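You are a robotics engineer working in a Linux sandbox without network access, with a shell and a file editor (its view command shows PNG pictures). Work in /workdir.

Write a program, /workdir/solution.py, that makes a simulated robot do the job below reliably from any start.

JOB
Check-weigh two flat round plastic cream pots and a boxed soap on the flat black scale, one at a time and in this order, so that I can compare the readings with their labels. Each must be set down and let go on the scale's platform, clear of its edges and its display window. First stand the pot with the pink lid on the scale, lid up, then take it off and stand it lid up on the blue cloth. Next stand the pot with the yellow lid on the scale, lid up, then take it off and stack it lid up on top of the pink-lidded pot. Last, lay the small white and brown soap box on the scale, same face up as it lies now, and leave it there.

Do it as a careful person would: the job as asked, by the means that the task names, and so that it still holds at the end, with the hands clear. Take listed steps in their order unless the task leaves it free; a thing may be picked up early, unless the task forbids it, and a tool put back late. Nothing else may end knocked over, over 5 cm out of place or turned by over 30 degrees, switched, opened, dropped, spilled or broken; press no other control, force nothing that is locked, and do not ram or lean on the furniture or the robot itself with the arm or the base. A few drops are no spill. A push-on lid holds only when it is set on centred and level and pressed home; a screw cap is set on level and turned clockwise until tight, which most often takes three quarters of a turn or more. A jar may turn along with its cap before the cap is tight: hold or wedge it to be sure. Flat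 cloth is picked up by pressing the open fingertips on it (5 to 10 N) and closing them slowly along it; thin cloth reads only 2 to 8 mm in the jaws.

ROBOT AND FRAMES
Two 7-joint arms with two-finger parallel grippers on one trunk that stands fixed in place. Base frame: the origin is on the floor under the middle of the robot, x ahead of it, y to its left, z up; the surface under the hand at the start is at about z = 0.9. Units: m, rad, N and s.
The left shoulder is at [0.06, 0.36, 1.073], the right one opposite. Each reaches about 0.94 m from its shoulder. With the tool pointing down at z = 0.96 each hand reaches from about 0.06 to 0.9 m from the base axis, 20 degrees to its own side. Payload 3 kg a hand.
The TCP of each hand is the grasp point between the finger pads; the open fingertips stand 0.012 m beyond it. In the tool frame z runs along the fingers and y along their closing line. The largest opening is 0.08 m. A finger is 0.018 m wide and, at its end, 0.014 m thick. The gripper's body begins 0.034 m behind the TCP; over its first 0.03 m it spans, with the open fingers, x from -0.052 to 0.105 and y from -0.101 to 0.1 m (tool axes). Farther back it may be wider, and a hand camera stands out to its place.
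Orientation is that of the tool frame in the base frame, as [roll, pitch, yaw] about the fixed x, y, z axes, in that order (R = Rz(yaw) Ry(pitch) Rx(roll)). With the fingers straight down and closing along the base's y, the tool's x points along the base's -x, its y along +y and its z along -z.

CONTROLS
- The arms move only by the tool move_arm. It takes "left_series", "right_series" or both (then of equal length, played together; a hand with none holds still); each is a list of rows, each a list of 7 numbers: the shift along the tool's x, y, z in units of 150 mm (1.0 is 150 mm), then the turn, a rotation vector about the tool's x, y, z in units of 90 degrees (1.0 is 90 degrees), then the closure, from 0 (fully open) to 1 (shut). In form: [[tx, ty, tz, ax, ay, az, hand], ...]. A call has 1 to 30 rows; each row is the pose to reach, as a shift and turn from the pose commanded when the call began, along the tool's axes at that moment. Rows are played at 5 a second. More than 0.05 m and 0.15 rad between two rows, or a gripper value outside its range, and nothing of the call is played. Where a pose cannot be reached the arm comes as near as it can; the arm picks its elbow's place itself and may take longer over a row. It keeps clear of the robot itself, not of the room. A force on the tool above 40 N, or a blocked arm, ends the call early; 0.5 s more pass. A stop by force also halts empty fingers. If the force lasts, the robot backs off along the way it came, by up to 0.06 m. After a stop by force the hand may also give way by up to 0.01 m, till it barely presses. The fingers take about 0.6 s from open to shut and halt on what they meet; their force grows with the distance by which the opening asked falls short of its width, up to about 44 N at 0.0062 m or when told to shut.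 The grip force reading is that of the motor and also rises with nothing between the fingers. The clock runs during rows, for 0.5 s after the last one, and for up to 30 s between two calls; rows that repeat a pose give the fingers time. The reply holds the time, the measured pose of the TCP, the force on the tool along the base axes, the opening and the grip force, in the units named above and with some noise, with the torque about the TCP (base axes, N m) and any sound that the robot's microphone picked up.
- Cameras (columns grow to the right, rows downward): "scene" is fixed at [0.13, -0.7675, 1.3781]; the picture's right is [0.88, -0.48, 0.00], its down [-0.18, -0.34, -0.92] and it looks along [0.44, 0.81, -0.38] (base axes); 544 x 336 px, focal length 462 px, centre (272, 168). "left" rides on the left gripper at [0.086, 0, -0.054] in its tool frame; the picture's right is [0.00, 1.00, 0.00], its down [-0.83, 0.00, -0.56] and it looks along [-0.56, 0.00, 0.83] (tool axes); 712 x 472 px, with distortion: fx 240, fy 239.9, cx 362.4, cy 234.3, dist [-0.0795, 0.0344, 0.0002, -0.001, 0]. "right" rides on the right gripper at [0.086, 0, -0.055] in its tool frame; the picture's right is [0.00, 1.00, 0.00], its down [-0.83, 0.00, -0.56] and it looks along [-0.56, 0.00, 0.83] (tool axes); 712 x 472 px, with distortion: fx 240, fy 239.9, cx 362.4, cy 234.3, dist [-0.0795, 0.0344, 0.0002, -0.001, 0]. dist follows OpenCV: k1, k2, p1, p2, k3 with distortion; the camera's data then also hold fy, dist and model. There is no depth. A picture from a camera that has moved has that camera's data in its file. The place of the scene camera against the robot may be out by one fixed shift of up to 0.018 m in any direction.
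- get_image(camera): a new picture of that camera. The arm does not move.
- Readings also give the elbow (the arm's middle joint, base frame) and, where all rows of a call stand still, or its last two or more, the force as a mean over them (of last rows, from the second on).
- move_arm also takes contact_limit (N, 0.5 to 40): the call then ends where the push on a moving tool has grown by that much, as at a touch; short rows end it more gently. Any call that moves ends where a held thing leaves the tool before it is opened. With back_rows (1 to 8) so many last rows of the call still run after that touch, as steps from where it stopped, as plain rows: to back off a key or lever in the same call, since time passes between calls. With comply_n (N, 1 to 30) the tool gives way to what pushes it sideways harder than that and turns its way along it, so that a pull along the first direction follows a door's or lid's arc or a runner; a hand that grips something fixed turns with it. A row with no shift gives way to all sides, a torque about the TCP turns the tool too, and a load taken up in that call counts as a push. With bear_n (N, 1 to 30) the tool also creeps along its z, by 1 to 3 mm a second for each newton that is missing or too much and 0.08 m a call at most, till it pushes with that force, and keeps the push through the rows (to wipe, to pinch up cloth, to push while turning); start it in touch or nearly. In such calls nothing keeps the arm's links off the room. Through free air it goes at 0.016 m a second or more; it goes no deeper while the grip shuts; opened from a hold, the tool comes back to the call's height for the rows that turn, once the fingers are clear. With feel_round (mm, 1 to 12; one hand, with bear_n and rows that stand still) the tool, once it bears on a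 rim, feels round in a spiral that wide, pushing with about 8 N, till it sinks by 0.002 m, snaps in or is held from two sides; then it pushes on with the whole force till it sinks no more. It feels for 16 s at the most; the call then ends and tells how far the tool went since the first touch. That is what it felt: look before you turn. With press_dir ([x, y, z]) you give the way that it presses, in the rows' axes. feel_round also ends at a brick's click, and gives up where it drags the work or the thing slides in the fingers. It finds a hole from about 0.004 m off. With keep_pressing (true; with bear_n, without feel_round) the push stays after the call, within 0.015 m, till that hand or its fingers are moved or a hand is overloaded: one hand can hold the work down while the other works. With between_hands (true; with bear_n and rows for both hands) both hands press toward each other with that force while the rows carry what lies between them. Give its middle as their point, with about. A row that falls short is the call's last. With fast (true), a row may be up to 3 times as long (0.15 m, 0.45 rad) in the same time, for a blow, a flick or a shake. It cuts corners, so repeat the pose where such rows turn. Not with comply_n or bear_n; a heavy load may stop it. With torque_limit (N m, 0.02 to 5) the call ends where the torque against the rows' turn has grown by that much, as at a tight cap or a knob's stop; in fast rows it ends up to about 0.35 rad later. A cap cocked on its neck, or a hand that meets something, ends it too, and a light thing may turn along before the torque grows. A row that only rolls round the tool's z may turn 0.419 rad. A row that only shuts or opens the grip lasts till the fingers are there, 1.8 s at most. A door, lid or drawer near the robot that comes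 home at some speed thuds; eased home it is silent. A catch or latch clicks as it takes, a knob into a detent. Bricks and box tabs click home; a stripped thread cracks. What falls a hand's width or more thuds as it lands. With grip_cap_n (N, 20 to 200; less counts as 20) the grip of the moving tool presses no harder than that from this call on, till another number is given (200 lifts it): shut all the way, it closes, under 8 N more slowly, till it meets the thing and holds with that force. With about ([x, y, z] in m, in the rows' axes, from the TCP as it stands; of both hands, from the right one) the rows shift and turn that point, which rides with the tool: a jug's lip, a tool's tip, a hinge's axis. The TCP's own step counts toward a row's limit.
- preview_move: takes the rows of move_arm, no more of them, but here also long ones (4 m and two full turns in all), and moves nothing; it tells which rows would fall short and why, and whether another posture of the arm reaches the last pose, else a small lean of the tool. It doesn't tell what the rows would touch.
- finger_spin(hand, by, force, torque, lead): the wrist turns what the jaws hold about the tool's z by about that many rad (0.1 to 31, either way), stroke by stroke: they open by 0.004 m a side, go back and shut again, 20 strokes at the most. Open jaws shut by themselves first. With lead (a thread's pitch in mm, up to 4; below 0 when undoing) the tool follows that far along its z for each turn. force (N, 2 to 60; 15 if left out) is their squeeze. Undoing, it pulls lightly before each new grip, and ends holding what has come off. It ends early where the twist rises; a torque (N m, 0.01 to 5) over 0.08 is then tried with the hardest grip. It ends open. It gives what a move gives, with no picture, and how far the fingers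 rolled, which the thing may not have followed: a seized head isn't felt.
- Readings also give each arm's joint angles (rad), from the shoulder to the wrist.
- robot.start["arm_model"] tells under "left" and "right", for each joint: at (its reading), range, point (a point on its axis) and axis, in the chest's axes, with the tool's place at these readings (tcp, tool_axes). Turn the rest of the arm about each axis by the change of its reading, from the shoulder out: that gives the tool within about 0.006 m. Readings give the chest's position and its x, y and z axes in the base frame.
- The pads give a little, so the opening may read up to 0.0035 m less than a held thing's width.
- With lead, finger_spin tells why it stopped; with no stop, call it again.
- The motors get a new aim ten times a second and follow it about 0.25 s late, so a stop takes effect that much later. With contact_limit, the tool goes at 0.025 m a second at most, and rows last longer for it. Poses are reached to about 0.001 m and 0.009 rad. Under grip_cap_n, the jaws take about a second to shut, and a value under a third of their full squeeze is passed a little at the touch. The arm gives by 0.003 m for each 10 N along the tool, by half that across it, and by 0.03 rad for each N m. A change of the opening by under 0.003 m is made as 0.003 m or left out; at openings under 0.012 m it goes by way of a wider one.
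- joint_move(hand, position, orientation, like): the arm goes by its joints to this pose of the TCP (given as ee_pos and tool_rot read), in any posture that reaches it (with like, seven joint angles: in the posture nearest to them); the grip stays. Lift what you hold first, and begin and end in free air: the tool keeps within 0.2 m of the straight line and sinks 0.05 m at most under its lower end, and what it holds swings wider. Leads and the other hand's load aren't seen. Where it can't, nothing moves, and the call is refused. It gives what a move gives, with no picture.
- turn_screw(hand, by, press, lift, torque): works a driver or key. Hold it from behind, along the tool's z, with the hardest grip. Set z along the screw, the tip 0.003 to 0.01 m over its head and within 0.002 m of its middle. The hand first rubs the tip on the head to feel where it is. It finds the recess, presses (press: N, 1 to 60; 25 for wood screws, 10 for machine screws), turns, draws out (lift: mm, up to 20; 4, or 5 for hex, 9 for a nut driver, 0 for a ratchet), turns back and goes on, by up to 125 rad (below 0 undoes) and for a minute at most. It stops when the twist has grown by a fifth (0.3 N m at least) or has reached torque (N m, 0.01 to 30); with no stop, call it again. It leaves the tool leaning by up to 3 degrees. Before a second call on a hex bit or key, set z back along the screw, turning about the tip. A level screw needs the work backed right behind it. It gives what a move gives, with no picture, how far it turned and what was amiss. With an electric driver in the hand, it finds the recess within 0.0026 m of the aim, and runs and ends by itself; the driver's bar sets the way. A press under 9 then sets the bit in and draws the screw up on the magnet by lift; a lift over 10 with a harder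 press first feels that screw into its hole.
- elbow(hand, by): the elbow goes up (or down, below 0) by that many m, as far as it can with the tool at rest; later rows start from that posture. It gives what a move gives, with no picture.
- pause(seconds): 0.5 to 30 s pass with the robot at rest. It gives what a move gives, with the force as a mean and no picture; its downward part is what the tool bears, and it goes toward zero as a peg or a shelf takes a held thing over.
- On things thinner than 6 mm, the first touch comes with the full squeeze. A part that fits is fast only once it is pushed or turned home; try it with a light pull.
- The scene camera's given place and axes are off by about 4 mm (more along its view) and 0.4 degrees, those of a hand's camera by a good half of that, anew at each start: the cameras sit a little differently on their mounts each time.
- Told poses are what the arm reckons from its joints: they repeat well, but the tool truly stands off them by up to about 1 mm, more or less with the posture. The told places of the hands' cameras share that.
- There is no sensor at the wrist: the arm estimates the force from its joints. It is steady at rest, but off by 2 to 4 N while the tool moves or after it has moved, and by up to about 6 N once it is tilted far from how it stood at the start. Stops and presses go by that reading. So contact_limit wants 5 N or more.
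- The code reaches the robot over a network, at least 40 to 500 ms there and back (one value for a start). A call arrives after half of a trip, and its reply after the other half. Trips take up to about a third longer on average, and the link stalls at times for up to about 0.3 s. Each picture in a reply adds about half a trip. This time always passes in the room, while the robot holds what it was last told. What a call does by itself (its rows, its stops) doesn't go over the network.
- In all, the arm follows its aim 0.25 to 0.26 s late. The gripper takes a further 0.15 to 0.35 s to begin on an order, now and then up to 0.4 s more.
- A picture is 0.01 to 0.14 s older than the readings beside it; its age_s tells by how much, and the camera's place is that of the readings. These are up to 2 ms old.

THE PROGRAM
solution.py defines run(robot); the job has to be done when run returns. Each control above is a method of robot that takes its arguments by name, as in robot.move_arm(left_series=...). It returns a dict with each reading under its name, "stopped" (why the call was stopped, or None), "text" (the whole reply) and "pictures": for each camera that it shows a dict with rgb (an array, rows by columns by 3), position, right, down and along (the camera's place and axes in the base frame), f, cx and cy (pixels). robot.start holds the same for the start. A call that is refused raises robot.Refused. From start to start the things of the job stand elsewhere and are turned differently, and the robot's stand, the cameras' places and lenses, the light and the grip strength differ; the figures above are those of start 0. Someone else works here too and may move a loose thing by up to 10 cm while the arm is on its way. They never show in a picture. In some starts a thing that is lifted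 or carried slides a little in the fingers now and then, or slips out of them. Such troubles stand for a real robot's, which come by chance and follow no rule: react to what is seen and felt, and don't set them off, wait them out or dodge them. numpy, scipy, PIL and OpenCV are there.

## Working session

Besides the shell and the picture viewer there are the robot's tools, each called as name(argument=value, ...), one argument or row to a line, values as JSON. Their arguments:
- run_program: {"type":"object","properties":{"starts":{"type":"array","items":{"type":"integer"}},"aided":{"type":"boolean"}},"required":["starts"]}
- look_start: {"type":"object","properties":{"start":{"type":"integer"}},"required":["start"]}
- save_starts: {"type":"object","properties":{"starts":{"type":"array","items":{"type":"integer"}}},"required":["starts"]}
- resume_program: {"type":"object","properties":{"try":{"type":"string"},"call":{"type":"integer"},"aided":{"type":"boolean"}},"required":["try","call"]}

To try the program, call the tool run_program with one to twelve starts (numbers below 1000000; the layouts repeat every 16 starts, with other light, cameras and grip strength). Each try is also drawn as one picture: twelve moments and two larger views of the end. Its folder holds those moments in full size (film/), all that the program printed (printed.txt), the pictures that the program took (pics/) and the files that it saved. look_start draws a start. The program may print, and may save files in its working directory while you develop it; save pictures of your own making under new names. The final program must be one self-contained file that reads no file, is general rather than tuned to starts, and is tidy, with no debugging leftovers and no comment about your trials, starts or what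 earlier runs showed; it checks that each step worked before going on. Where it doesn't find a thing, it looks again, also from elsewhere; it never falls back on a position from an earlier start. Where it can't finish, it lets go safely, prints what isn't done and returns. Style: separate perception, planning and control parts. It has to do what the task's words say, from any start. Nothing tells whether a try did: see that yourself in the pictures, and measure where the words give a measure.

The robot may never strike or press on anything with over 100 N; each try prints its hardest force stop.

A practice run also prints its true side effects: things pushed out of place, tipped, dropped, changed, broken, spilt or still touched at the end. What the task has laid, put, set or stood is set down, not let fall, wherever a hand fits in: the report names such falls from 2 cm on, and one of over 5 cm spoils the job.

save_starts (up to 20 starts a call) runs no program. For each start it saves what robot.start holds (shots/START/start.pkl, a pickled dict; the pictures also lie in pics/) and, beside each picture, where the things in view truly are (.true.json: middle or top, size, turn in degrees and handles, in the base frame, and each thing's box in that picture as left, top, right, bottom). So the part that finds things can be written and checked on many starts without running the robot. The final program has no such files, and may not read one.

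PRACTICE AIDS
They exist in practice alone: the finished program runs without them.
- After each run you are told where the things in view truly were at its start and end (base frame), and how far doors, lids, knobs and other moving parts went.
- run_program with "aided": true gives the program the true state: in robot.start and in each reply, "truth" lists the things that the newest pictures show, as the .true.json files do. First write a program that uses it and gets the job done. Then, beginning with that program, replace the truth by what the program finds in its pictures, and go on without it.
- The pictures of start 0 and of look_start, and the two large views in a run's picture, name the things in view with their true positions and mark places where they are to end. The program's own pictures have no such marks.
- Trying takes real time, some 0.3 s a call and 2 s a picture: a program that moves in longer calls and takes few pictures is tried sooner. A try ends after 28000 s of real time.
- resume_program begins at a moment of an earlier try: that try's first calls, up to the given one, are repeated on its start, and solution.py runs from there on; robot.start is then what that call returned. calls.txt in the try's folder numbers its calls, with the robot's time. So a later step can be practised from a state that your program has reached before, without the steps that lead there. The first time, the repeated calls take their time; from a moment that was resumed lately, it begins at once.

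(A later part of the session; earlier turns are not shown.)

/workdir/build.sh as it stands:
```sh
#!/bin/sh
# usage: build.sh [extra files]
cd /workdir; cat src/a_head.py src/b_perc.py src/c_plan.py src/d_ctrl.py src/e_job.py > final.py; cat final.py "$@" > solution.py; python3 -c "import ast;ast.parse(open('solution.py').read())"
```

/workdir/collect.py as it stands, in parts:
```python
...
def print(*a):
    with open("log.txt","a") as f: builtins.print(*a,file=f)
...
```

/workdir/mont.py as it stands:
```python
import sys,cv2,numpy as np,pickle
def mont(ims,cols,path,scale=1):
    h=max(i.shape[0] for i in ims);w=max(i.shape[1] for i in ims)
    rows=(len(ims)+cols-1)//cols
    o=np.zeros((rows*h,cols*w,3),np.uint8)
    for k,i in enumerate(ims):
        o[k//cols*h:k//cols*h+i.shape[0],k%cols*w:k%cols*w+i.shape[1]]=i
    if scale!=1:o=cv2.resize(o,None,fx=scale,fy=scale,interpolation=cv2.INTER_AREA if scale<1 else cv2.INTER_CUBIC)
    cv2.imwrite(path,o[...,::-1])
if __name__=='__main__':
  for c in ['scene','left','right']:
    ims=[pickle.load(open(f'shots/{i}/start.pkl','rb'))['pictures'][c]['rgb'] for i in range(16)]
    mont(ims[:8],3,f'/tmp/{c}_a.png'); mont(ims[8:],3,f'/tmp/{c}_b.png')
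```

run_program(
  starts=[28,29,30,31,32,33,34,35,36,37,38,39],
)

```text
start 28: the program ran to its end; ended at 245 s after 135 calls; force stops 0; side effects: none; picture: runs/016_start28/film.png
truly, at the start (base frame, m): face cream jar middle [0.44, -0.15, 0.925], turned -90.0 degrees; bathroom scale pan top [0.475, 0.155, 0.924], turned -90.0 degrees; blue cleaning cloth middle [0.735, -0.39, 0.903], its own corners [[0.627, -0.258, 0.909], [0.602, -0.49, 0.903], [0.837, -0.512, 0.905], [0.86, -0.285, 0.904]], 100% lying open; small cream jar middle [0.48, -0.29, 0.925], turned -90.0 degrees; soap box middle [0.527, 0.385, 0.917], turned -127.0 degrees; lid middle [0.48, -0.29, 0.948], turned -90.0 degrees; lid middle [0.44, -0.15, 0.948], turned -90.0 degrees; dryer switch middle [0.733, 0.16, 0.957], slid to -0.0 (shut 0.0, open 0.012); bathroom scale middle [0.457, 0.155, 0.912], turned -90.0 degrees; hair dryer middle [0.726, 0.114, 0.931], turned -90.0 degrees; comb middle [0.74, -0.145, 0.902], turned -38.0 degrees; orange toothbrush middle [0.716, -0.077, 0.904], turned 65.0 degrees; sapphire ring middle [0.688, 0.363, 0.906], turned -50.0 degrees; ring dish middle [0.68, 0.38, 0.909], turned -90.0 degrees; gold band ring middle [0.675, 0.394, 0.906], turned -50.0 degrees; dryer cord middle [0.894, 0.189, 0.929]
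truly, at the end (base frame, m): face cream jar middle [0.734, -0.398, 0.928], turned -91.0 degrees; bathroom scale pan top [0.475, 0.155, 0.924], turned -90.0 degrees; blue cleaning cloth middle [0.735, -0.39, 0.903], its own corners [[0.627, -0.258, 0.909], [0.602, -0.49, 0.903], [0.837, -0.512, 0.905], [0.86, -0.285, 0.904]], 100% lying open; small cream jar middle [0.735, -0.399, 0.981], turned -90.0 degrees; soap box middle [0.475, 0.156, 0.941], turned 180.0 degrees; lid middle [0.735, -0.399, 1.005], turned -90.0 degrees; gold bangle middle [0.65, 0.55, 0.902], turned -50.0 degrees; lid middle [0.734, -0.398, 0.952], turned -91.0 degrees; tumbler middle [0.66, 0.71, 0.946], turned -90.0 degrees; gold band ring middle [0.675, 0.394, 0.906], turned -50.0 degrees; cleaner start key middle [0.759, 0.508, 0.97], slid to -0.0 (shut 0.0, open 0.002); ring dish middle [0.68, 0.38, 0.909], turned -90.0 degrees; sapphire ring middle [0.688, 0.363, 0.906], turned -50.0 degrees
truly, parts that move: dryer switch slides from 0 (shut) to 12 (open) mm: -0 at the start, -0 to -0 on the way, -0 at the end; cleaner start key slides from 0 (shut) to 2 (open) mm: -0 at the start, -0 to -0 on the way, -0 at the end; spray bottle trigger turns from 0 (shut) to 20 (open) degrees: -0 at the start, -0 to -0 on the way, -0 at the end; cleaner lid turns from 0 (shut) to 100 (open) degrees: -0 at the start, -0 to -0 on the way, -0 at the end
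Done: find the scale, the cloth and the pots.
Done: weigh the pink-lidded pot.
Done: stand the pink-lidded pot on the blue cloth.
Done: weigh the yellow-lidded pot.
Done: stack the yellow-lidded pot on the pink-lidded one.
Done: lay the soap box on the scale.
Done: check the stack once more.

start 29: the program ran to its end; ended at 281 s after 131 calls; force stops 0; side effects: none; picture: runs/016_start29/film.png
truly, at the start (base frame, m): face cream jar middle [0.49, -0.15, 0.925], turned -90.0 degrees; bathroom scale pan top [0.525, 0.155, 0.924], turned -90.0 degrees; blue cleaning cloth middle [0.785, -0.39, 0.903], its own corners [[0.677, -0.259, 0.909], [0.652, -0.49, 0.903], [0.887, -0.512, 0.905], [0.91, -0.285, 0.904]], 100% lying open; small cream jar middle [0.53, -0.29, 0.925], turned -90.0 degrees; soap box middle [0.471, 0.443, 0.917], turned 101.0 degrees; dryer switch middle [0.783, 0.16, 0.957], slid to -0.0 (shut 0.0, open 0.012); bathroom scale middle [0.507, 0.155, 0.912], turned -90.0 degrees; lid middle [0.49, -0.15, 0.948], turned -90.0 degrees; lid middle [0.53, -0.29, 0.948], turned -90.0 degrees; hair dryer middle [0.776, 0.114, 0.931], turned -90.0 degrees; sapphire ring middle [0.738, 0.363, 0.906], turned -50.0 degrees; ring dish middle [0.73, 0.38, 0.909], turned -90.0 degrees; gold band ring middle [0.725, 0.394, 0.906], turned -50.0 degrees; dryer cord middle [0.944, 0.189, 0.929]; cleaner start key middle [0.809, 0.508, 0.97], slid to -0.0 (shut 0.0, open 0.002); orange toothbrush middle [0.766, -0.077, 0.904], turned 65.0 degrees
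truly, at the end (base frame, m): face cream jar middle [0.785, -0.391, 0.929], turned -90.0 degrees; bathroom scale pan top [0.525, 0.155, 0.924], turned -90.0 degrees; blue cleaning cloth middle [0.785, -0.39, 0.903], its own corners [[0.677, -0.259, 0.909], [0.652, -0.49, 0.903], [0.887, -0.512, 0.905], [0.91, -0.285, 0.904]], 100% lying open; small cream jar middle [0.787, -0.391, 0.982], turned -90.0 degrees; soap box middle [0.525, 0.154, 0.941], turned -180.0 degrees; lid middle [0.787, -0.391, 1.005], turned -90.0 degrees; gold bangle middle [0.7, 0.55, 0.902], turned -50.0 degrees; lid middle [0.785, -0.391, 0.952], turned -90.0 degrees
truly, parts that move: dryer switch slides from 0 (shut) to 12 (open) mm: -0 at the start, -0 to -0 on the way, -0 at the end; cleaner start key slides from 0 (shut) to 2 (open) mm: -0 at the start, -0 to -0 on the way, -0 at the end; top dressing drawer slides from 0 (shut) to 420 (open) mm: 0 at the start, 0 to 0 on the way, 0 at the end; spray bottle trigger turns from 0 (shut) to 20 (open) degrees: -0 at the start, -0 to -0 on the way, -0 at the end; cleaner lid turns from 0 (shut) to 100 (open) degrees: -0 at the start, -0 to -0 on the way, -0 at the end; second dressing drawer slides from 0 (shut) to 420 (open) mm: 0 at the start, 0 to 0 on the way, 0 at the end
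Done: find the scale, the cloth and the pots.
Done: weigh the pink-lidded pot.
Done: stand the pink-lidded pot on the blue cloth.
Done: weigh the yellow-lidded pot.
Done: stack the yellow-lidded pot on the pink-lidded one.
Done: lay the soap box on the scale.
Done: check the stack once more.

start 30: the program ran to its end; ended at 281 s after 148 calls; force stops 0; side effects: none; picture: runs/016_start30/film.png
truly, at the start (base frame, m): face cream jar middle [0.54, -0.2, 0.925], turned -90.0 degrees; bathroom scale pan top [0.575, 0.105, 0.924], turned -90.0 degrees; blue cleaning cloth middle [0.835, -0.44, 0.903], its own corners [[0.727, -0.309, 0.909], [0.702, -0.54, 0.903], [0.937, -0.562, 0.905], [0.96, -0.335, 0.904]], 100% lying open; small cream jar middle [0.58, -0.34, 0.925], turned -90.0 degrees; soap box middle [0.637, 0.399, 0.917], turned -120.0 degrees; lid middle [0.58, -0.34, 0.948], turned -90.0 degrees; lid middle [0.54, -0.2, 0.948], turned -90.0 degrees; bathroom scale middle [0.557, 0.105, 0.912], turned -90.0 degrees; dryer switch middle [0.833, 0.11, 0.957], slid to -0.0 (shut 0.0, open 0.012); comb middle [0.84, -0.195, 0.902], turned -38.0 degrees; sapphire ring middle [0.788, 0.313, 0.906], turned -50.0 degrees; ring dish middle [0.78, 0.33, 0.909], turned -90.0 degrees; gold band ring middle [0.775, 0.344, 0.906], turned -50.0 degrees; orange toothbrush middle [0.816, -0.127, 0.904], turned 65.0 degrees; hair dryer middle [0.826, 0.064, 0.931], turned -90.0 degrees
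truly, at the end (base frame, m): face cream jar middle [0.81, -0.442, 0.929], turned -90.0 degrees; bathroom scale pan top [0.575, 0.105, 0.924], turned -90.0 degrees; blue cleaning cloth middle [0.835, -0.44, 0.903], its own corners [[0.727, -0.309, 0.909], [0.702, -0.54, 0.903], [0.937, -0.562, 0.905], [0.96, -0.335, 0.904]], 100% lying open; small cream jar middle [0.811, -0.443, 0.981], turned -90.0 degrees; soap box middle [0.578, 0.107, 0.941], turned 180.0 degrees
truly, parts that move: dryer switch slides from 0 (shut) to 12 (open) mm: -0 at the start, -0 to -0 on the way, -0 at the end; top dressing drawer slides from 0 (shut) to 420 (open) mm: 0 at the start, 0 to 0 on the way, 0 at the end; spray bottle trigger turns from 0 (shut) to 20 (open) degrees: -0 at the start, -0 to -0 on the way, -0 at the end; cleaner start key slides from 0 (shut) to 2 (open) mm: -0 at the start, -0 to -0 on the way, -0 at the end; cleaner lid turns from 0 (shut) to 100 (open) degrees: -0 at the start, -0 to -0 on the way, -0 at the end
Done: find the scale, the cloth and the pots.
Done: weigh the pink-lidded pot.
Done: stand the pink-lidded pot on the blue cloth.
Done: weigh the yellow-lidded pot.
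Done: stack the yellow-lidded pot on the pink-lidded one.
The soap box did not get to the scale in the fingers; looking again.
Done: lay the soap box on the scale.
Done: check the stack once more.

start 31: the program ran to its end; ended at 266 s after 134 calls; force stops 0; side effects: none; picture: runs/016_start31/film.png
truly, at the start (base frame, m): face cream jar middle [0.49, -0.2, 0.925], turned -90.0 degrees; bathroom scale pan top [0.525, 0.105, 0.924], turned -90.0 degrees; blue cleaning cloth middle [0.785, -0.44, 0.903], its own corners [[0.677, -0.308, 0.909], [0.652, -0.54, 0.903], [0.887, -0.562, 0.905], [0.91, -0.335, 0.904]], 100% lying open; small cream jar middle [0.53, -0.34, 0.925], turned -90.0 degrees; soap box middle [0.492, 0.343, 0.917], turned 60.0 degrees; lid middle [0.53, -0.34, 0.948], turned -90.0 degrees; lid middle [0.49, -0.2, 0.948], turned -90.0 degrees; bathroom scale middle [0.507, 0.105, 0.912], turned -90.0 degrees; dryer switch middle [0.783, 0.11, 0.957], slid to -0.0 (shut 0.0, open 0.012); comb middle [0.79, -0.195, 0.902], turned -38.0 degrees; hair dryer middle [0.776, 0.065, 0.931], turned -90.0 degrees; sapphire ring middle [0.738, 0.313, 0.906], turned -50.0 degrees; orange toothbrush middle [0.766, -0.126, 0.904], turned 65.0 degrees; ring dish middle [0.73, 0.33, 0.909], turned -90.0 degrees; gold band ring middle [0.725, 0.344, 0.906], turned -50.0 degrees
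truly, at the end (base frame, m): face cream jar middle [0.78, -0.439, 0.929], turned -89.0 degrees; bathroom scale pan top [0.525, 0.105, 0.924], turned -90.0 degrees; blue cleaning cloth middle [0.785, -0.44, 0.903], its own corners [[0.677, -0.308, 0.909], [0.652, -0.54, 0.903], [0.887, -0.562, 0.905], [0.91, -0.335, 0.904]], 100% lying open; small cream jar middle [0.782, -0.439, 0.981], turned -90.0 degrees; soap box middle [0.529, 0.105, 0.941], turned 0.0 degrees; gold bangle middle [0.7, 0.5, 0.902], turned -50.0 degrees; tumbler middle [0.71, 0.66, 0.946], turned -90.0 degrees; lid middle [0.782, -0.439, 1.005], turned -90.0 degrees
truly, parts that move: dryer switch slides from 0 (shut) to 12 (open) mm: -0 at the start, -0 to -0 on the way, -0 at the end; spray bottle trigger turns from 0 (shut) to 20 (open) degrees: -0 at the start, -0 to -0 on the way, -0 at the end; cleaner start key slides from 0 (shut) to 2 (open) mm: -0 at the start, -0 to -0 on the way, -0 at the end; cleaner lid turns from 0 (shut) to 100 (open) degrees: -0 at the start, -0 to -0 on the way, -0 at the end
Done: find the scale, the cloth and the pots.
Done: weigh the pink-lidded pot.
Done: stand the pink-lidded pot on the blue cloth.
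Done: weigh the yellow-lidded pot.
Done: stack the yellow-lidded pot on the pink-lidded one.
Done: lay the soap box on the scale.
Done: check the stack once more.

start 32: the program ran to its end; ended at 255 s after 133 calls; force stops 0; side effects: none; picture: runs/016_start32/film.png
truly, at the start (base frame, m): face cream jar middle [0.44, -0.1, 0.925], turned -90.0 degrees; bathroom scale pan top [0.475, 0.205, 0.924], turned -90.0 degrees; blue cleaning cloth middle [0.735, -0.34, 0.903], its own corners [[0.627, -0.208, 0.909], [0.602, -0.44, 0.903], [0.837, -0.462, 0.905], [0.86, -0.235, 0.904]], 100% lying open; small cream jar middle [0.48, -0.24, 0.925], turned -90.0 degrees; soap box middle [0.527, 0.47, 0.917], turned -150.0 degrees; lid middle [0.48, -0.24, 0.948], turned -90.0 degrees; bathroom scale middle [0.457, 0.205, 0.912], turned -90.0 degrees; lid middle [0.44, -0.1, 0.948], turned -90.0 degrees; dryer switch middle [0.733, 0.21, 0.957], slid to -0.0 (shut 0.0, open 0.012); comb middle [0.74, -0.095, 0.902], turned -38.0 degrees; hair dryer middle [0.726, 0.164, 0.931], turned -90.0 degrees; orange toothbrush middle [0.716, -0.027, 0.904], turned 65.0 degrees; sapphire ring middle [0.688, 0.413, 0.906], turned -50.0 degrees; ring dish middle [0.68, 0.43, 0.909], turned -90.0 degrees; gold band ring middle [0.675, 0.444, 0.906], turned -50.0 degrees
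truly, at the end (base frame, m): face cream jar middle [0.733, -0.341, 0.928], turned -90.0 degrees; bathroom scale pan top [0.475, 0.205, 0.924], turned -90.0 degrees; blue cleaning cloth middle [0.735, -0.34, 0.903], its own corners [[0.627, -0.208, 0.909], [0.602, -0.44, 0.903], [0.837, -0.462, 0.905], [0.86, -0.235, 0.904]], 100% lying open; small cream jar middle [0.733, -0.342, 0.981], turned -90.0 degrees; soap box middle [0.478, 0.205, 0.941], turned 180.0 degrees; lid middle [0.733, -0.342, 1.005], turned -90.0 degrees; gold bangle middle [0.65, 0.6, 0.902], turned -50.0 degrees; lid middle [0.733, -0.341, 0.952], turned -90.0 degrees; gold band ring middle [0.675, 0.444, 0.906], turned -50.0 degrees; ring dish middle [0.68, 0.43, 0.909], turned -90.0 degrees; sapphire ring middle [0.688, 0.413, 0.906], turned -50.0 degrees; cleaner start key middle [0.759, 0.558, 0.97], slid to -0.0 (shut 0.0, open 0.002); bathroom scale middle [0.457, 0.205, 0.912], turned -90.0 degrees; tumbler middle [0.66, 0.76, 0.946], turned -90.0 degrees
truly, parts that move: dryer switch slides from 0 (shut) to 12 (open) mm: -0 at the start, -0 to -0 on the way, -0 at the end; cleaner start key slides from 0 (shut) to 2 (open) mm: -0 at the start, -0 to -0 on the way, -0 at the end; top dressing drawer slides from 0 (shut) to 420 (open) mm: 0 at the start, 0 to 0 on the way, 0 at the end; spray bottle trigger turns from 0 (shut) to 20 (open) degrees: -0 at the start, -0 to -0 on the way, -0 at the end; cleaner lid turns from 0 (shut) to 100 (open) degrees: -0 at the start, -0 to -0 on the way, -0 at the end
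Done: find the scale, the cloth and the pots.
Done: weigh the pink-lidded pot.
Done: stand the pink-lidded pot on the blue cloth.
Done: weigh the yellow-lidded pot.
Done: stack the yellow-lidded pot on the pink-lidded one.
Done: lay the soap box on the scale.
Done: check the stack once more.

start 33: the program ran to its end; ended at 260 s after 133 calls; force stops 0; side effects: none; picture: runs/016_start33/film.png
truly, at the start (base frame, m): face cream jar middle [0.44, -0.2, 0.925], turned -90.0 degrees; bathroom scale pan top [0.475, 0.105, 0.924], turned -90.0 degrees; blue cleaning cloth middle [0.735, -0.44, 0.903], its own corners [[0.627, -0.308, 0.909], [0.602, -0.54, 0.903], [0.837, -0.562, 0.905], [0.86, -0.335, 0.904]], 100% lying open; small cream jar middle [0.48, -0.34, 0.925], turned -90.0 degrees; soap box middle [0.496, 0.324, 0.917], turned -114.0 degrees; lid middle [0.48, -0.34, 0.948], turned -90.0 degrees; bathroom scale middle [0.457, 0.105, 0.912], turned -90.0 degrees; lid middle [0.44, -0.2, 0.948], turned -90.0 degrees; dryer switch middle [0.733, 0.11, 0.957], slid to -0.0 (shut 0.0, open 0.012); comb middle [0.74, -0.195, 0.902], turned -38.0 degrees; sapphire ring middle [0.688, 0.313, 0.906], turned -50.0 degrees; hair dryer middle [0.726, 0.065, 0.931], turned -90.0 degrees; ring dish middle [0.68, 0.33, 0.909], turned -90.0 degrees; gold band ring middle [0.675, 0.344, 0.906], turned -50.0 degrees; orange toothbrush middle [0.716, -0.126, 0.904], turned 65.0 degrees; nail brush middle [0.915, -0.235, 0.917], turned -114.0 degrees
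truly, at the end (base frame, m): face cream jar middle [0.727, -0.446, 0.929], turned -90.0 degrees; bathroom scale pan top [0.475, 0.105, 0.924], turned -90.0 degrees; blue cleaning cloth middle [0.735, -0.44, 0.903], its own corners [[0.627, -0.308, 0.909], [0.602, -0.54, 0.903], [0.837, -0.562, 0.905], [0.86, -0.335, 0.904]], 100% lying open; small cream jar middle [0.729, -0.448, 0.982], turned -89.0 degrees; soap box middle [0.471, 0.105, 0.941], turned -180.0 degrees; gold bangle middle [0.65, 0.5, 0.902], turned -50.0 degrees; lid middle [0.729, -0.448, 1.005], turned -89.0 degrees; tumbler middle [0.66, 0.66, 0.946], turned -90.0 degrees; lid middle [0.728, -0.446, 0.952], turned -90.0 degrees; cleaner start key middle [0.759, 0.458, 0.97], slid to -0.0 (shut 0.0, open 0.002); gold band ring middle [0.675, 0.344, 0.906], turned -50.0 degrees; ring dish middle [0.68, 0.33, 0.909], turned -90.0 degrees; comb middle [0.74, -0.195, 0.902], turned -38.0 degrees
truly, parts that move: dryer switch slides from 0 (shut) to 12 (open) mm: -0 at the start, -0 to -0 on the way, -0 at the end; cleaner start key slides from 0 (shut) to 2 (open) mm: -0 at the start, -0 to -0 on the way, -0 at the end; top dressing drawer slides from 0 (shut) to 420 (open) mm: 0 at the start, 0 to 0 on the way, 0 at the end; spray bottle trigger turns from 0 (shut) to 20 (open) degrees: -0 at the start, -0 to -0 on the way, -0 at the end; cleaner lid turns from 0 (shut) to 100 (open) degrees: -0 at the start, -0 to -0 on the way, -0 at the end
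Done: find the scale, the cloth and the pots.
Done: weigh the pink-lidded pot.
Done: stand the pink-lidded pot on the blue cloth.
Done: weigh the yellow-lidded pot.
Done: stack the yellow-lidded pot on the pink-lidded one.
Done: lay the soap box on the scale.
Done: check the stack once more.

start 34: the program ran to its end; ended at 239 s after 131 calls; force stops 0; side effects: none; picture: runs/016_start34/film.png
truly, at the start (base frame, m): face cream jar middle [0.49, -0.2, 0.925], turned -90.0 degrees; bathroom scale pan top [0.525, 0.105, 0.924], turned -90.0 degrees; blue cleaning cloth middle [0.785, -0.44, 0.903], its own corners [[0.677, -0.308, 0.909], [0.652, -0.54, 0.903], [0.887, -0.562, 0.905], [0.91, -0.335, 0.904]], 100% lying open; small cream jar middle [0.53, -0.34, 0.925], turned -90.0 degrees; soap box middle [0.454, 0.358, 0.917], turned 0.0 degrees; lid middle [0.53, -0.34, 0.948], turned -90.0 degrees; lid middle [0.49, -0.2, 0.948], turned -90.0 degrees; bathroom scale middle [0.507, 0.105, 0.912], turned -90.0 degrees; dryer switch middle [0.783, 0.11, 0.957], slid to -0.0 (shut 0.0, open 0.012); sapphire ring middle [0.738, 0.313, 0.906], turned -50.0 degrees; ring dish middle [0.73, 0.33, 0.909], turned -90.0 degrees; gold band ring middle [0.725, 0.344, 0.906], turned -50.0 degrees; hair dryer middle [0.776, 0.065, 0.931], turned -90.0 degrees; cleaner start key middle [0.809, 0.458, 0.97], slid to -0.0 (shut 0.0, open 0.002); gold bangle middle [0.7, 0.5, 0.902], turned -50.0 degrees; dryer cord middle [0.944, 0.139, 0.929]
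truly, at the end (base frame, m): face cream jar middle [0.786, -0.437, 0.928], turned -90.0 degrees; bathroom scale pan top [0.525, 0.105, 0.924], turned -90.0 degrees; blue cleaning cloth middle [0.785, -0.44, 0.903], its own corners [[0.677, -0.308, 0.909], [0.652, -0.54, 0.903], [0.887, -0.562, 0.905], [0.91, -0.335, 0.904]], 100% lying open; small cream jar middle [0.787, -0.439, 0.981], turned -90.0 degrees; soap box middle [0.528, 0.105, 0.941], turned 1.0 degrees; gold bangle middle [0.7, 0.5, 0.902], turned -50.0 degrees; tumbler middle [0.71, 0.66, 0.946], turned -90.0 degrees; lid middle [0.787, -0.439, 1.005], turned -90.0 degrees
truly, parts that move: dryer switch slides from 0 (shut) to 12 (open) mm: -0 at the start, -0 to -0 on the way, -0 at the end; cleaner start key slides from 0 (shut) to 2 (open) mm: -0 at the start, -0 to -0 on the way, -0 at the end; top dressing drawer slides from 0 (shut) to 420 (open) mm: 0 at the start, 0 to 0 on the way, 0 at the end; spray bottle trigger turns from 0 (shut) to 20 (open) degrees: -0 at the start, -0 to -0 on the way, -0 at the end; cleaner lid turns from 0 (shut) to 100 (open) degrees: -0 at the start, -0 to -0 on the way, -0 at the end; second dressing drawer slides from 0 (shut) to 420 (open) mm: 0 at the start, 0 to 0 on the way, 0 at the end
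Done: find the scale, the cloth and the pots.
Done: weigh the pink-lidded pot.
Done: stand the pink-lidded pot on the blue cloth.
Done: weigh the yellow-lidded pot.
Done: stack the yellow-lidded pot on the pink-lidded one.
Done: lay the soap box on the scale.
Done: check the stack once more.

start 35: the program ran to its end; ended at 233 s after 127 calls; force stops 0; side effects: none; picture: runs/016_start35/film.png
truly, at the start (base frame, m): face cream jar middle [0.49, -0.15, 0.925], turned -90.0 degrees; bathroom scale pan top [0.525, 0.155, 0.924], turned -90.0 degrees; blue cleaning cloth middle [0.785, -0.39, 0.903], its own corners [[0.677, -0.258, 0.909], [0.652, -0.49, 0.903], [0.887, -0.512, 0.905], [0.91, -0.285, 0.904]], 100% lying open; small cream jar middle [0.53, -0.29, 0.925], turned -90.0 degrees; soap box middle [0.421, 0.418, 0.917], turned -88.0 degrees; lid middle [0.53, -0.29, 0.948], turned -90.0 degrees; lid middle [0.49, -0.15, 0.948], turned -90.0 degrees; bathroom scale middle [0.507, 0.155, 0.912], turned -90.0 degrees; dryer switch middle [0.783, 0.16, 0.957], slid to -0.0 (shut 0.0, open 0.012); hair dryer middle [0.776, 0.115, 0.931], turned -90.0 degrees; sapphire ring middle [0.738, 0.363, 0.906], turned -50.0 degrees; ring dish middle [0.73, 0.38, 0.909], turned -90.0 degrees; gold band ring middle [0.725, 0.394, 0.906], turned -50.0 degrees
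truly, at the end (base frame, m): face cream jar middle [0.79, -0.392, 0.928], turned -90.0 degrees; bathroom scale pan top [0.525, 0.155, 0.924], turned -90.0 degrees; blue cleaning cloth middle [0.785, -0.39, 0.903], its own corners [[0.677, -0.258, 0.909], [0.652, -0.49, 0.903], [0.887, -0.512, 0.905], [0.91, -0.285, 0.904]], 100% lying open; small cream jar middle [0.791, -0.393, 0.981], turned -90.0 degrees; soap box middle [0.527, 0.156, 0.941], turned 0.0 degrees; gold bangle middle [0.7, 0.55, 0.902], turned -50.0 degrees; lid middle [0.791, -0.393, 1.005], turned -90.0 degrees
truly, parts that move: dryer switch slides from 0 (shut) to 12 (open) mm: -0 at the start, -0 to -0 on the way, -0 at the end; spray bottle trigger turns from 0 (shut) to 20 (open) degrees: -0 at the start, -0 to -0 on the way, -0 at the end
Done: find the scale, the cloth and the pots.
Done: weigh the pink-lidded pot.
Done: stand the pink-lidded pot on the blue cloth.
Done: weigh the yellow-lidded pot.
Done: stack the yellow-lidded pot on the pink-lidded one.
Done: lay the soap box on the scale.
Done: check the stack once more.

start 36: the program ran to its end; ended at 239 s after 130 calls; force stops 0; side effects: none; picture: runs/016_start36/film.png
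truly, at the start (base frame, m): face cream jar middle [0.49, -0.15, 0.925], turned -90.0 degrees; bathroom scale pan top [0.525, 0.155, 0.924], turned -90.0 degrees; blue cleaning cloth middle [0.785, -0.39, 0.903], its own corners [[0.677, -0.258, 0.909], [0.652, -0.49, 0.903], [0.887, -0.512, 0.905], [0.91, -0.285, 0.904]], 100% lying open; small cream jar middle [0.53, -0.29, 0.925], turned -90.0 degrees; soap box middle [0.485, 0.387, 0.917], turned 10.0 degrees; lid middle [0.53, -0.29, 0.948], turned -90.0 degrees; lid middle [0.49, -0.15, 0.948], turned -90.0 degrees; bathroom scale middle [0.507, 0.155, 0.912], turned -90.0 degrees; dryer switch middle [0.783, 0.16, 0.957], slid to -0.0 (shut 0.0, open 0.012); hair dryer middle [0.776, 0.115, 0.931], turned -90.0 degrees; comb middle [0.79, -0.145, 0.902], turned -38.0 degrees; sapphire ring middle [0.738, 0.363, 0.906], turned -50.0 degrees; ring dish middle [0.73, 0.38, 0.909], turned -90.0 degrees; gold band ring middle [0.725, 0.394, 0.906], turned -50.0 degrees; orange toothbrush middle [0.766, -0.076, 0.904], turned 65.0 degrees
truly, at the end (base frame, m): face cream jar middle [0.786, -0.397, 0.929], turned -90.0 degrees; bathroom scale pan top [0.525, 0.155, 0.924], turned -90.0 degrees; blue cleaning cloth middle [0.785, -0.39, 0.903], its own corners [[0.677, -0.258, 0.909], [0.652, -0.49, 0.903], [0.887, -0.512, 0.905], [0.91, -0.285, 0.904]], 100% lying open; small cream jar middle [0.787, -0.399, 0.981], turned -90.0 degrees; soap box middle [0.521, 0.154, 0.941], turned 0.0 degrees; gold bangle middle [0.7, 0.55, 0.902], turned -50.0 degrees; lid middle [0.787, -0.399, 1.005], turned -90.0 degrees
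truly, parts that move: dryer switch slides from 0 (shut) to 12 (open) mm: -0 at the start, -0 to -0 on the way, -0 at the end; top dressing drawer slides from 0 (shut) to 420 (open) mm: 0 at the start, 0 to 0 on the way, 0 at the end; spray bottle trigger turns from 0 (shut) to 20 (open) degrees: -0 at the start, -0 to -0 on the way, -0 at the end; cleaner start key slides from 0 (shut) to 2 (open) mm: -0 at the start, -0 to -0 on the way, -0 at the end; cleaner lid turns from 0 (shut) to 100 (open) degrees: -0 at the start, -0 to -0 on the way, -0 at the end; second dressing drawer slides from 0 (shut) to 420 (open) mm: 0 at the start, 0 to 0 on the way, 0 at the end
Done: find the scale, the cloth and the pots.
Done: weigh the pink-lidded pot.
Done: stand the pink-lidded pot on the blue cloth.
Done: weigh the yellow-lidded pot.
Done: stack the yellow-lidded pot on the pink-lidded one.
Done: lay the soap box on the scale.
Done: check the stack once more.

start 37: the program ran to its end; ended at 226 s after 130 calls; force stops 0; side effects: none; picture: runs/016_start37/film.png
truly, at the start (base frame, m): face cream jar middle [0.44, -0.2, 0.925], turned -90.0 degrees; bathroom scale pan top [0.475, 0.105, 0.924], turned -90.0 degrees; blue cleaning cloth middle [0.735, -0.44, 0.903], its own corners [[0.627, -0.308, 0.909], [0.602, -0.54, 0.903], [0.837, -0.562, 0.905], [0.86, -0.335, 0.904]], 100% lying open; small cream jar middle [0.48, -0.34, 0.925], turned -90.0 degrees; soap box middle [0.479, 0.359, 0.917], turned -14.0 degrees; lid middle [0.48, -0.34, 0.948], turned -90.0 degrees; lid middle [0.44, -0.2, 0.948], turned -90.0 degrees; dryer switch middle [0.733, 0.11, 0.957], slid to -0.0 (shut 0.0, open 0.012); bathroom scale middle [0.457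, 0.105, 0.912], turned -90.0 degrees; hair dryer middle [0.726, 0.065, 0.931], turned -90.0 degrees; sapphire ring middle [0.688, 0.313, 0.906], turned -50.0 degrees; ring dish middle [0.68, 0.33, 0.909], turned -90.0 degrees; gold band ring middle [0.675, 0.344, 0.906], turned -50.0 degrees; orange toothbrush middle [0.716, -0.126, 0.904], turned 65.0 degrees; comb middle [0.74, -0.195, 0.902], turned -38.0 degrees; dryer cord middle [0.894, 0.139, 0.929]
truly, at the end (base frame, m): face cream jar middle [0.737, -0.444, 0.929], turned -90.0 degrees; bathroom scale pan top [0.475, 0.105, 0.924], turned -90.0 degrees; blue cleaning cloth middle [0.735, -0.44, 0.903], its own corners [[0.627, -0.308, 0.909], [0.602, -0.54, 0.903], [0.837, -0.562, 0.905], [0.86, -0.335, 0.904]], 100% lying open; small cream jar middle [0.738, -0.445, 0.982], turned -90.0 degrees; soap box middle [0.479, 0.105, 0.941], turned 1.0 degrees; gold bangle middle [0.65, 0.5, 0.902], turned -50.0 degrees; lid middle [0.738, -0.445, 1.005], turned -90.0 degrees; tumbler middle [0.66, 0.66, 0.946], turned -90.0 degrees; lid middle [0.737, -0.444, 0.952], turned -90.0 degrees; cleaner start key middle [0.759, 0.458, 0.97], slid to -0.0 (shut 0.0, open 0.002); gold band ring middle [0.675, 0.344, 0.906], turned -50.0 degrees; ring dish middle [0.68, 0.33, 0.909], turned -90.0 degrees; comb middle [0.74, -0.195, 0.902], turned -38.0 degrees
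truly, parts that move: dryer switch slides from 0 (shut) to 12 (open) mm: -0 at the start, -0 to -0 on the way, -0 at the end; cleaner start key slides from 0 (shut) to 2 (open) mm: -0 at the start, -0 to -0 on the way, -0 at the end; top dressing drawer slides from 0 (shut) to 420 (open) mm: 0 at the start, 0 to 0 on the way, 0 at the end; spray bottle trigger turns from 0 (shut) to 20 (open) degrees: -0 at the start, -0 to -0 on the way, -0 at the end; cleaner lid turns from 0 (shut) to 100 (open) degrees: -0 at the start, -0 to -0 on the way, -0 at the end
Done: find the scale, the cloth and the pots.
Done: weigh the pink-lidded pot.
Done: stand the pink-lidded pot on the blue cloth.
Done: weigh the yellow-lidded pot.
Done: stack the yellow-lidded pot on the pink-lidded one.
Done: lay the soap box on the scale.
Done: check the stack once more.

start 38: the program ran to its end; ended at 267 s after 129 calls; force stops 0; side effects: none; picture: runs/016_start38/film.png
truly, at the start (base frame, m): face cream jar middle [0.49, -0.2, 0.925], turned -90.0 degrees; bathroom scale pan top [0.525, 0.105, 0.924], turned -90.0 degrees; blue cleaning cloth middle [0.785, -0.44, 0.903], its own corners [[0.677, -0.308, 0.909], [0.652, -0.54, 0.903], [0.887, -0.562, 0.905], [0.91, -0.335, 0.904]], 100% lying open; small cream jar middle [0.53, -0.34, 0.925], turned -90.0 degrees; soap box middle [0.503, 0.359, 0.917], turned -173.0 degrees; lid middle [0.53, -0.34, 0.948], turned -90.0 degrees; bathroom scale middle [0.507, 0.105, 0.912], turned -90.0 degrees; lid middle [0.49, -0.2, 0.948], turned -90.0 degrees; comb middle [0.79, -0.195, 0.902], turned -38.0 degrees; orange toothbrush middle [0.766, -0.126, 0.904], turned 65.0 degrees
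truly, at the end (base frame, m): face cream jar middle [0.784, -0.441, 0.928], turned -90.0 degrees; bathroom scale pan top [0.525, 0.105, 0.924], turned -90.0 degrees; blue cleaning cloth middle [0.785, -0.44, 0.903], its own corners [[0.677, -0.308, 0.909], [0.652, -0.54, 0.903], [0.887, -0.562, 0.905], [0.91, -0.335, 0.904]], 100% lying open; small cream jar middle [0.784, -0.44, 0.981], turned -90.0 degrees; soap box middle [0.525, 0.106, 0.941], turned -180.0 degrees; gold bangle middle [0.7, 0.5, 0.902], turned -50.0 degrees; tumbler middle [0.71, 0.66, 0.946], turned -90.0 degrees; lid middle [0.784, -0.44, 1.005], turned -90.0 degrees
truly, parts that move: dryer switch slides from 0 (shut) to 12 (open) mm: -0 at the start, -0 to -0 on the way, -0 at the end; spray bottle trigger turns from 0 (shut) to 20 (open) degrees: -0 at the start, -0 to -0 on the way, -0 at the end; cleaner start key slides from 0 (shut) to 2 (open) mm: -0 at the start, -0 to -0 on the way, -0 at the end; cleaner lid turns from 0 (shut) to 100 (open) degrees: -0 at the start, -0 to -0 on the way, -0 at the end
Done: find the scale, the cloth and the pots.
Done: weigh the pink-lidded pot.
Done: stand the pink-lidded pot on the blue cloth.
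Done: weigh the yellow-lidded pot.
Done: stack the yellow-lidded pot on the pink-lidded one.
Done: lay the soap box on the scale.
Done: check the stack once more.

start 39: the program ran to its end; ended at 237 s after 129 calls; force stops 0; side effects: none; picture: runs/016_start39/film.png
truly, at the start (base frame, m): face cream jar middle [0.49, -0.2, 0.925], turned -90.0 degrees; bathroom scale pan top [0.525, 0.105, 0.924], turned -90.0 degrees; blue cleaning cloth middle [0.785, -0.44, 0.903], its own corners [[0.677, -0.309, 0.909], [0.652, -0.54, 0.903], [0.887, -0.562, 0.905], [0.91, -0.335, 0.904]], 100% lying open; small cream jar middle [0.53, -0.34, 0.925], turned -90.0 degrees; soap box middle [0.578, 0.391, 0.917], turned 90.0 degrees; lid middle [0.49, -0.2, 0.948], turned -90.0 degrees; lid middle [0.53, -0.34, 0.948], turned -90.0 degrees; dryer switch middle [0.783, 0.11, 0.957], slid to -0.0 (shut 0.0, open 0.012); bathroom scale middle [0.507, 0.105, 0.912], turned -90.0 degrees; sapphire ring middle [0.738, 0.313, 0.906], turned -50.0 degrees; ring dish middle [0.73, 0.33, 0.909], turned -90.0 degrees; gold band ring middle [0.725, 0.344, 0.906], turned -50.0 degrees; hair dryer middle [0.776, 0.064, 0.931], turned -90.0 degrees; cleaner start key middle [0.809, 0.458, 0.97], slid to -0.0 (shut 0.0, open 0.002); dryer cord middle [0.944, 0.139, 0.929]; gold bangle middle [0.7, 0.5, 0.902], turned -50.0 degrees
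truly, at the end (base frame, m): face cream jar middle [0.786, -0.446, 0.928], turned -90.0 degrees; bathroom scale pan top [0.525, 0.105, 0.924], turned -90.0 degrees; blue cleaning cloth middle [0.785, -0.44, 0.903], its own corners [[0.677, -0.309, 0.909], [0.652, -0.54, 0.903], [0.887, -0.562, 0.905], [0.91, -0.335, 0.904]], 100% lying open; small cream jar middle [0.787, -0.448, 0.981], turned -90.0 degrees; soap box middle [0.525, 0.105, 0.941], turned -180.0 degrees; gold bangle middle [0.7, 0.5, 0.902], turned -50.0 degrees; tumbler middle [0.71, 0.66, 0.946], turned -90.0 degrees; lid middle [0.787, -0.448, 1.005], turned -90.0 degrees
truly, parts that move: dryer switch slides from 0 (shut) to 12 (open) mm: -0 at the start, -0 to -0 on the way, -0 at the end; cleaner start key slides from 0 (shut) to 2 (open) mm: -0 at the start, -0 to -0 on the way, -0 at the end; spray bottle trigger turns from 0 (shut) to 20 (open) degrees: -0 at the start, -0 to -0 on the way, -0 at the end; cleaner lid turns from 0 (shut) to 100 (open) degrees: -0 at the start, -0 to -0 on the way, -0 at the end
Done: find the scale, the cloth and the pots.
Done: weigh the pink-lidded pot.
Done: stand the pink-lidded pot on the blue cloth.
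Done: weigh the yellow-lidded pot.
Done: stack the yellow-lidded pot on the pink-lidded one.
Done: lay the soap box on the scale.
Done: check the stack once more.
```

```bash
cd /workdir && ls runs/016_start30 runs/016_start30/film | tr '\n' ' '; echo; tail -48 runs/016_start30/calls.txt | cut -c1-230; ls runs/016_start30/pics | grep left.png
```

```text
runs/016_start30: calls.txt film film.png pics printed.txt solution.py  runs/016_start30/film: 00_0s.png 01_17s.png 02_34s.png 03_59s.png 04_78s.png 05_98s.png 06_116s.png 07_137s.png 08_168s.png 09_208s.png 10_248s.png 11_281s.png 
101 187.4 s pause
102 189.1 s move_arm
103 191.2 s move_arm
104 193.5 s move_arm
105 194.6 s pause
106 194.8 s get_image
107 197.8 s move_arm
108 200.1 s move_arm
109 201.3 s pause
110 201.4 s get_image
111 205.5 s move_arm
112 206.7 s pause
113 206.8 s get_image
114 208.4 s move_arm
115 212.7 s move_arm
116 216.8 s move_arm
117 218.9 s move_arm
118 220.3 s move_arm
119 222.1 s pause
120 223.4 s move_arm
121 225.3 s move_arm
122 227.2 s move_arm
123 229.7 s move_arm
124 230.9 s pause
125 231.1 s get_image
126 234.4 s move_arm
127 235.6 s pause
128 235.7 s get_image
129 237.3 s move_arm
130 241.6 s move_arm
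131 245.6 s move_arm
132 247.7 s move_arm
133 249.2 s move_arm
134 252.3 s move_arm
135 253.2 s move_arm
136 256.9 s move_arm
137 258.6 s pause
138 260.1 s move_arm
139 261.9 s move_arm
140 263.6 s move_arm
141 264.8 s pause
142 265.0 s get_image
143 269.9 s pause
144 273.5 s move_arm
145 276.2 s move_arm
146 277.4 s pause
147 277.6 s get_image
148 280.6 s move_arm
000_left.png
005_left.png
138_left.png
141_left.png
155_left.png
159_left.png
175_left.png
```

View /workdir/runs/016_start30/film.png

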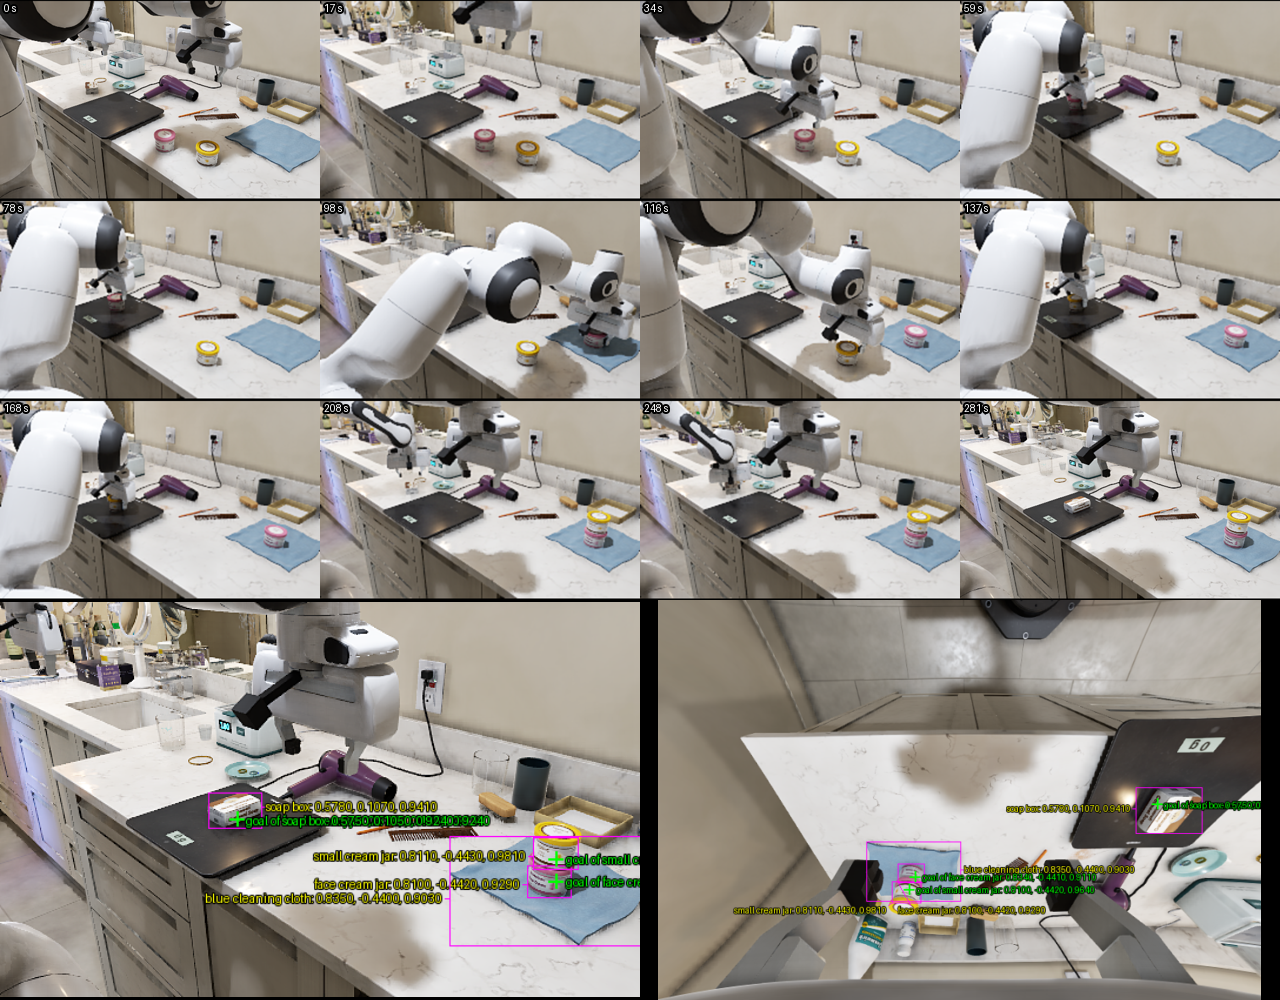

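```bash
cd /workdir && python3 -c "
from mont import mont
from PIL import Image
import numpy as np
mont([np.array(Image.open(f'runs/016_start30/pics/{n}_left.png').convert('RGB')) for n in (141,159)],2,'/tmp/m.png')"
cat > solution.py <<'EOF'
def run(robot):
    s=robot.start
    print(s['text'][:900])
    r=robot.pause(seconds=1.0)
    print(r['left_ee_pos'],r['left_gripper_width'],r['left_finger_force'])
    r=robot.get_image(camera='left')
    print([t for t in r.get('truth',[]) if 'soap' in t['name']])
EOF
```

```text
(no output)
```

View /tmp/m.png

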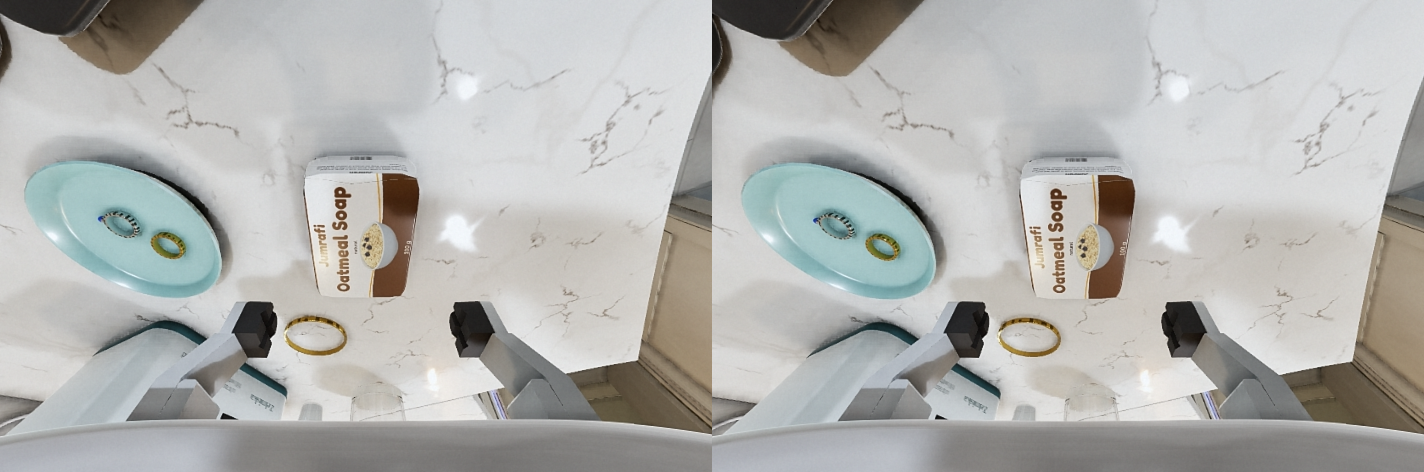

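resume_program(
  try="016_start30",
  call=118,
  aided=true,
)

```text
start 30: the program ran to its end; ended at 222 s after 2 calls; force stops 0; side effects: none; picture: runs/017_start30/film.png
truly, at the start (base frame, m): face cream jar middle [0.54, -0.2, 0.925], turned -90.0 degrees; bathroom scale pan top [0.575, 0.105, 0.924], turned -90.0 degrees; blue cleaning cloth middle [0.835, -0.44, 0.903], its own corners [[0.727, -0.309, 0.909], [0.702, -0.54, 0.903], [0.937, -0.562, 0.905], [0.96, -0.335, 0.904]], 100% lying open; small cream jar middle [0.58, -0.34, 0.925], turned -90.0 degrees; soap box middle [0.637, 0.399, 0.917], turned -120.0 degrees; lid middle [0.58, -0.34, 0.948], turned -90.0 degrees; lid middle [0.54, -0.2, 0.948], turned -90.0 degrees; bathroom scale middle [0.557, 0.105, 0.912], turned -90.0 degrees; dryer switch middle [0.833, 0.11, 0.957], slid to -0.0 (shut 0.0, open 0.012); comb middle [0.84, -0.195, 0.902], turned -38.0 degrees; sapphire ring middle [0.788, 0.313, 0.906], turned -50.0 degrees; ring dish middle [0.78, 0.33, 0.909], turned -90.0 degrees; gold band ring middle [0.775, 0.344, 0.906], turned -50.0 degrees; orange toothbrush middle [0.816, -0.127, 0.904], turned 65.0 degrees; hair dryer middle [0.826, 0.064, 0.931], turned -90.0 degrees
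truly, at the end (base frame, m): face cream jar middle [0.81, -0.442, 0.929], turned -90.0 degrees; bathroom scale pan top [0.575, 0.105, 0.924], turned -90.0 degrees; blue cleaning cloth middle [0.835, -0.44, 0.903], its own corners [[0.727, -0.309, 0.909], [0.702, -0.54, 0.903], [0.937, -0.562, 0.905], [0.96, -0.335, 0.904]], 100% lying open; small cream jar middle [0.811, -0.443, 0.981], turned -90.0 degrees; soap box middle [0.637, 0.399, 0.917], turned -119.0 degrees; gold band ring middle [0.775, 0.344, 0.906], turned -50.0 degrees; gold bangle middle [0.75, 0.5, 0.902], turned -50.0 degrees; ring dish middle [0.78, 0.33, 0.909], turned -90.0 degrees; sapphire ring middle [0.788, 0.313, 0.906], turned -50.0 degrees; top dressing drawer middle [0.659, 0.423, 0.768], slid to 0.0 (shut 0.0, open 0.42); cleaner start key middle [0.859, 0.458, 0.97], slid to -0.0 (shut 0.0, open 0.002); tumbler middle [0.76, 0.66, 0.946], turned -90.0 degrees; cleaner lid middle [0.927, 0.5, 1.01], turned to -0.0 degrees (shut 0.0, open 100.0); ultrasonic cleaner middle [0.93, 0.5, 0.952], turned -90.0 degrees; bathroom scale middle [0.557, 0.105, 0.912], turned -90.0 degrees; dryer switch middle [0.833, 0.11, 0.957], slid to -0.0 (shut 0.0, open 0.012)
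truly, parts that move: dryer switch slides from 0 (shut) to 12 (open) mm: -0 at the start, -0 to -0 on the way, -0 at the end; top dressing drawer slides from 0 (shut) to 420 (open) mm: 0 at the start, 0 to 0 on the way, 0 at the end; cleaner start key slides from 0 (shut) to 2 (open) mm: -0 at the start, -0 to -0 on the way, -0 at the end; cleaner lid turns from 0 (shut) to 100 (open) degrees: -0 at the start, -0 to -0 on the way, -0 at the end
clock: 220.3
left_ee_pos: [0.6372, 0.3994, 0.965]
left_tool_rot: [-3.138, 0.002, -2.086]
left_ft_force: [-0.4, -1.1, 1.0]
left_torque: [0.19, -0.03, 0.06]
left_gripper_width: 0.0514
left_finger_force: 0.1
left_joint angles: [0.002, 0.215, -0.073, 2.08, 0.021, 0.845, 0.974]
left_elbow: [0.2079, 0.3659, 1.3641]
right_ee_pos: [0.4192, -0.3016, 1.1993]
right_tool_rot: [3.142, 0.002, -3.138]
right_ft_force: [-0.5, 0.4, -0.3]
right_torque: [0.03, -0.08, 0.02]
right_gripper_width: 0.0799
right_finger_force: 0.1
right_joint angles: [-0.033, -0.627, 0.145, 2.33, 0.086, 1.433, 0.07]
right_elbow: [-0.059, -0.344, 1.377]
left joints allow a turn about the tool's z of: [4.712, -1.047]
chest position: [-0.0, -0.0001, 1.0731]
chest axes: [[1.0, 0.0, 0.0], [0.0, 1.0, 0.0], [0.0, 0.0, 1.0]]
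stopped in row 4 (left hand): the held thing left the tool; the commanded pose is now the measured one
[0.6373, 0.3995, 0.9655] 0.0114 0.0
[{'name': 'soap box', 'centre': [0.637, 0.399, 0.917], 'size': [0.092, 0.062, 0.034], 'yaw': -119.0, 'tilt': 0, 'foot_top_z': [0.9, 0.934]}]
```

```bash
cd /workdir && ./build.sh && md5sum solution.py
```

```text
647bfbed54214d1d23981171ce591adb  solution.py
```

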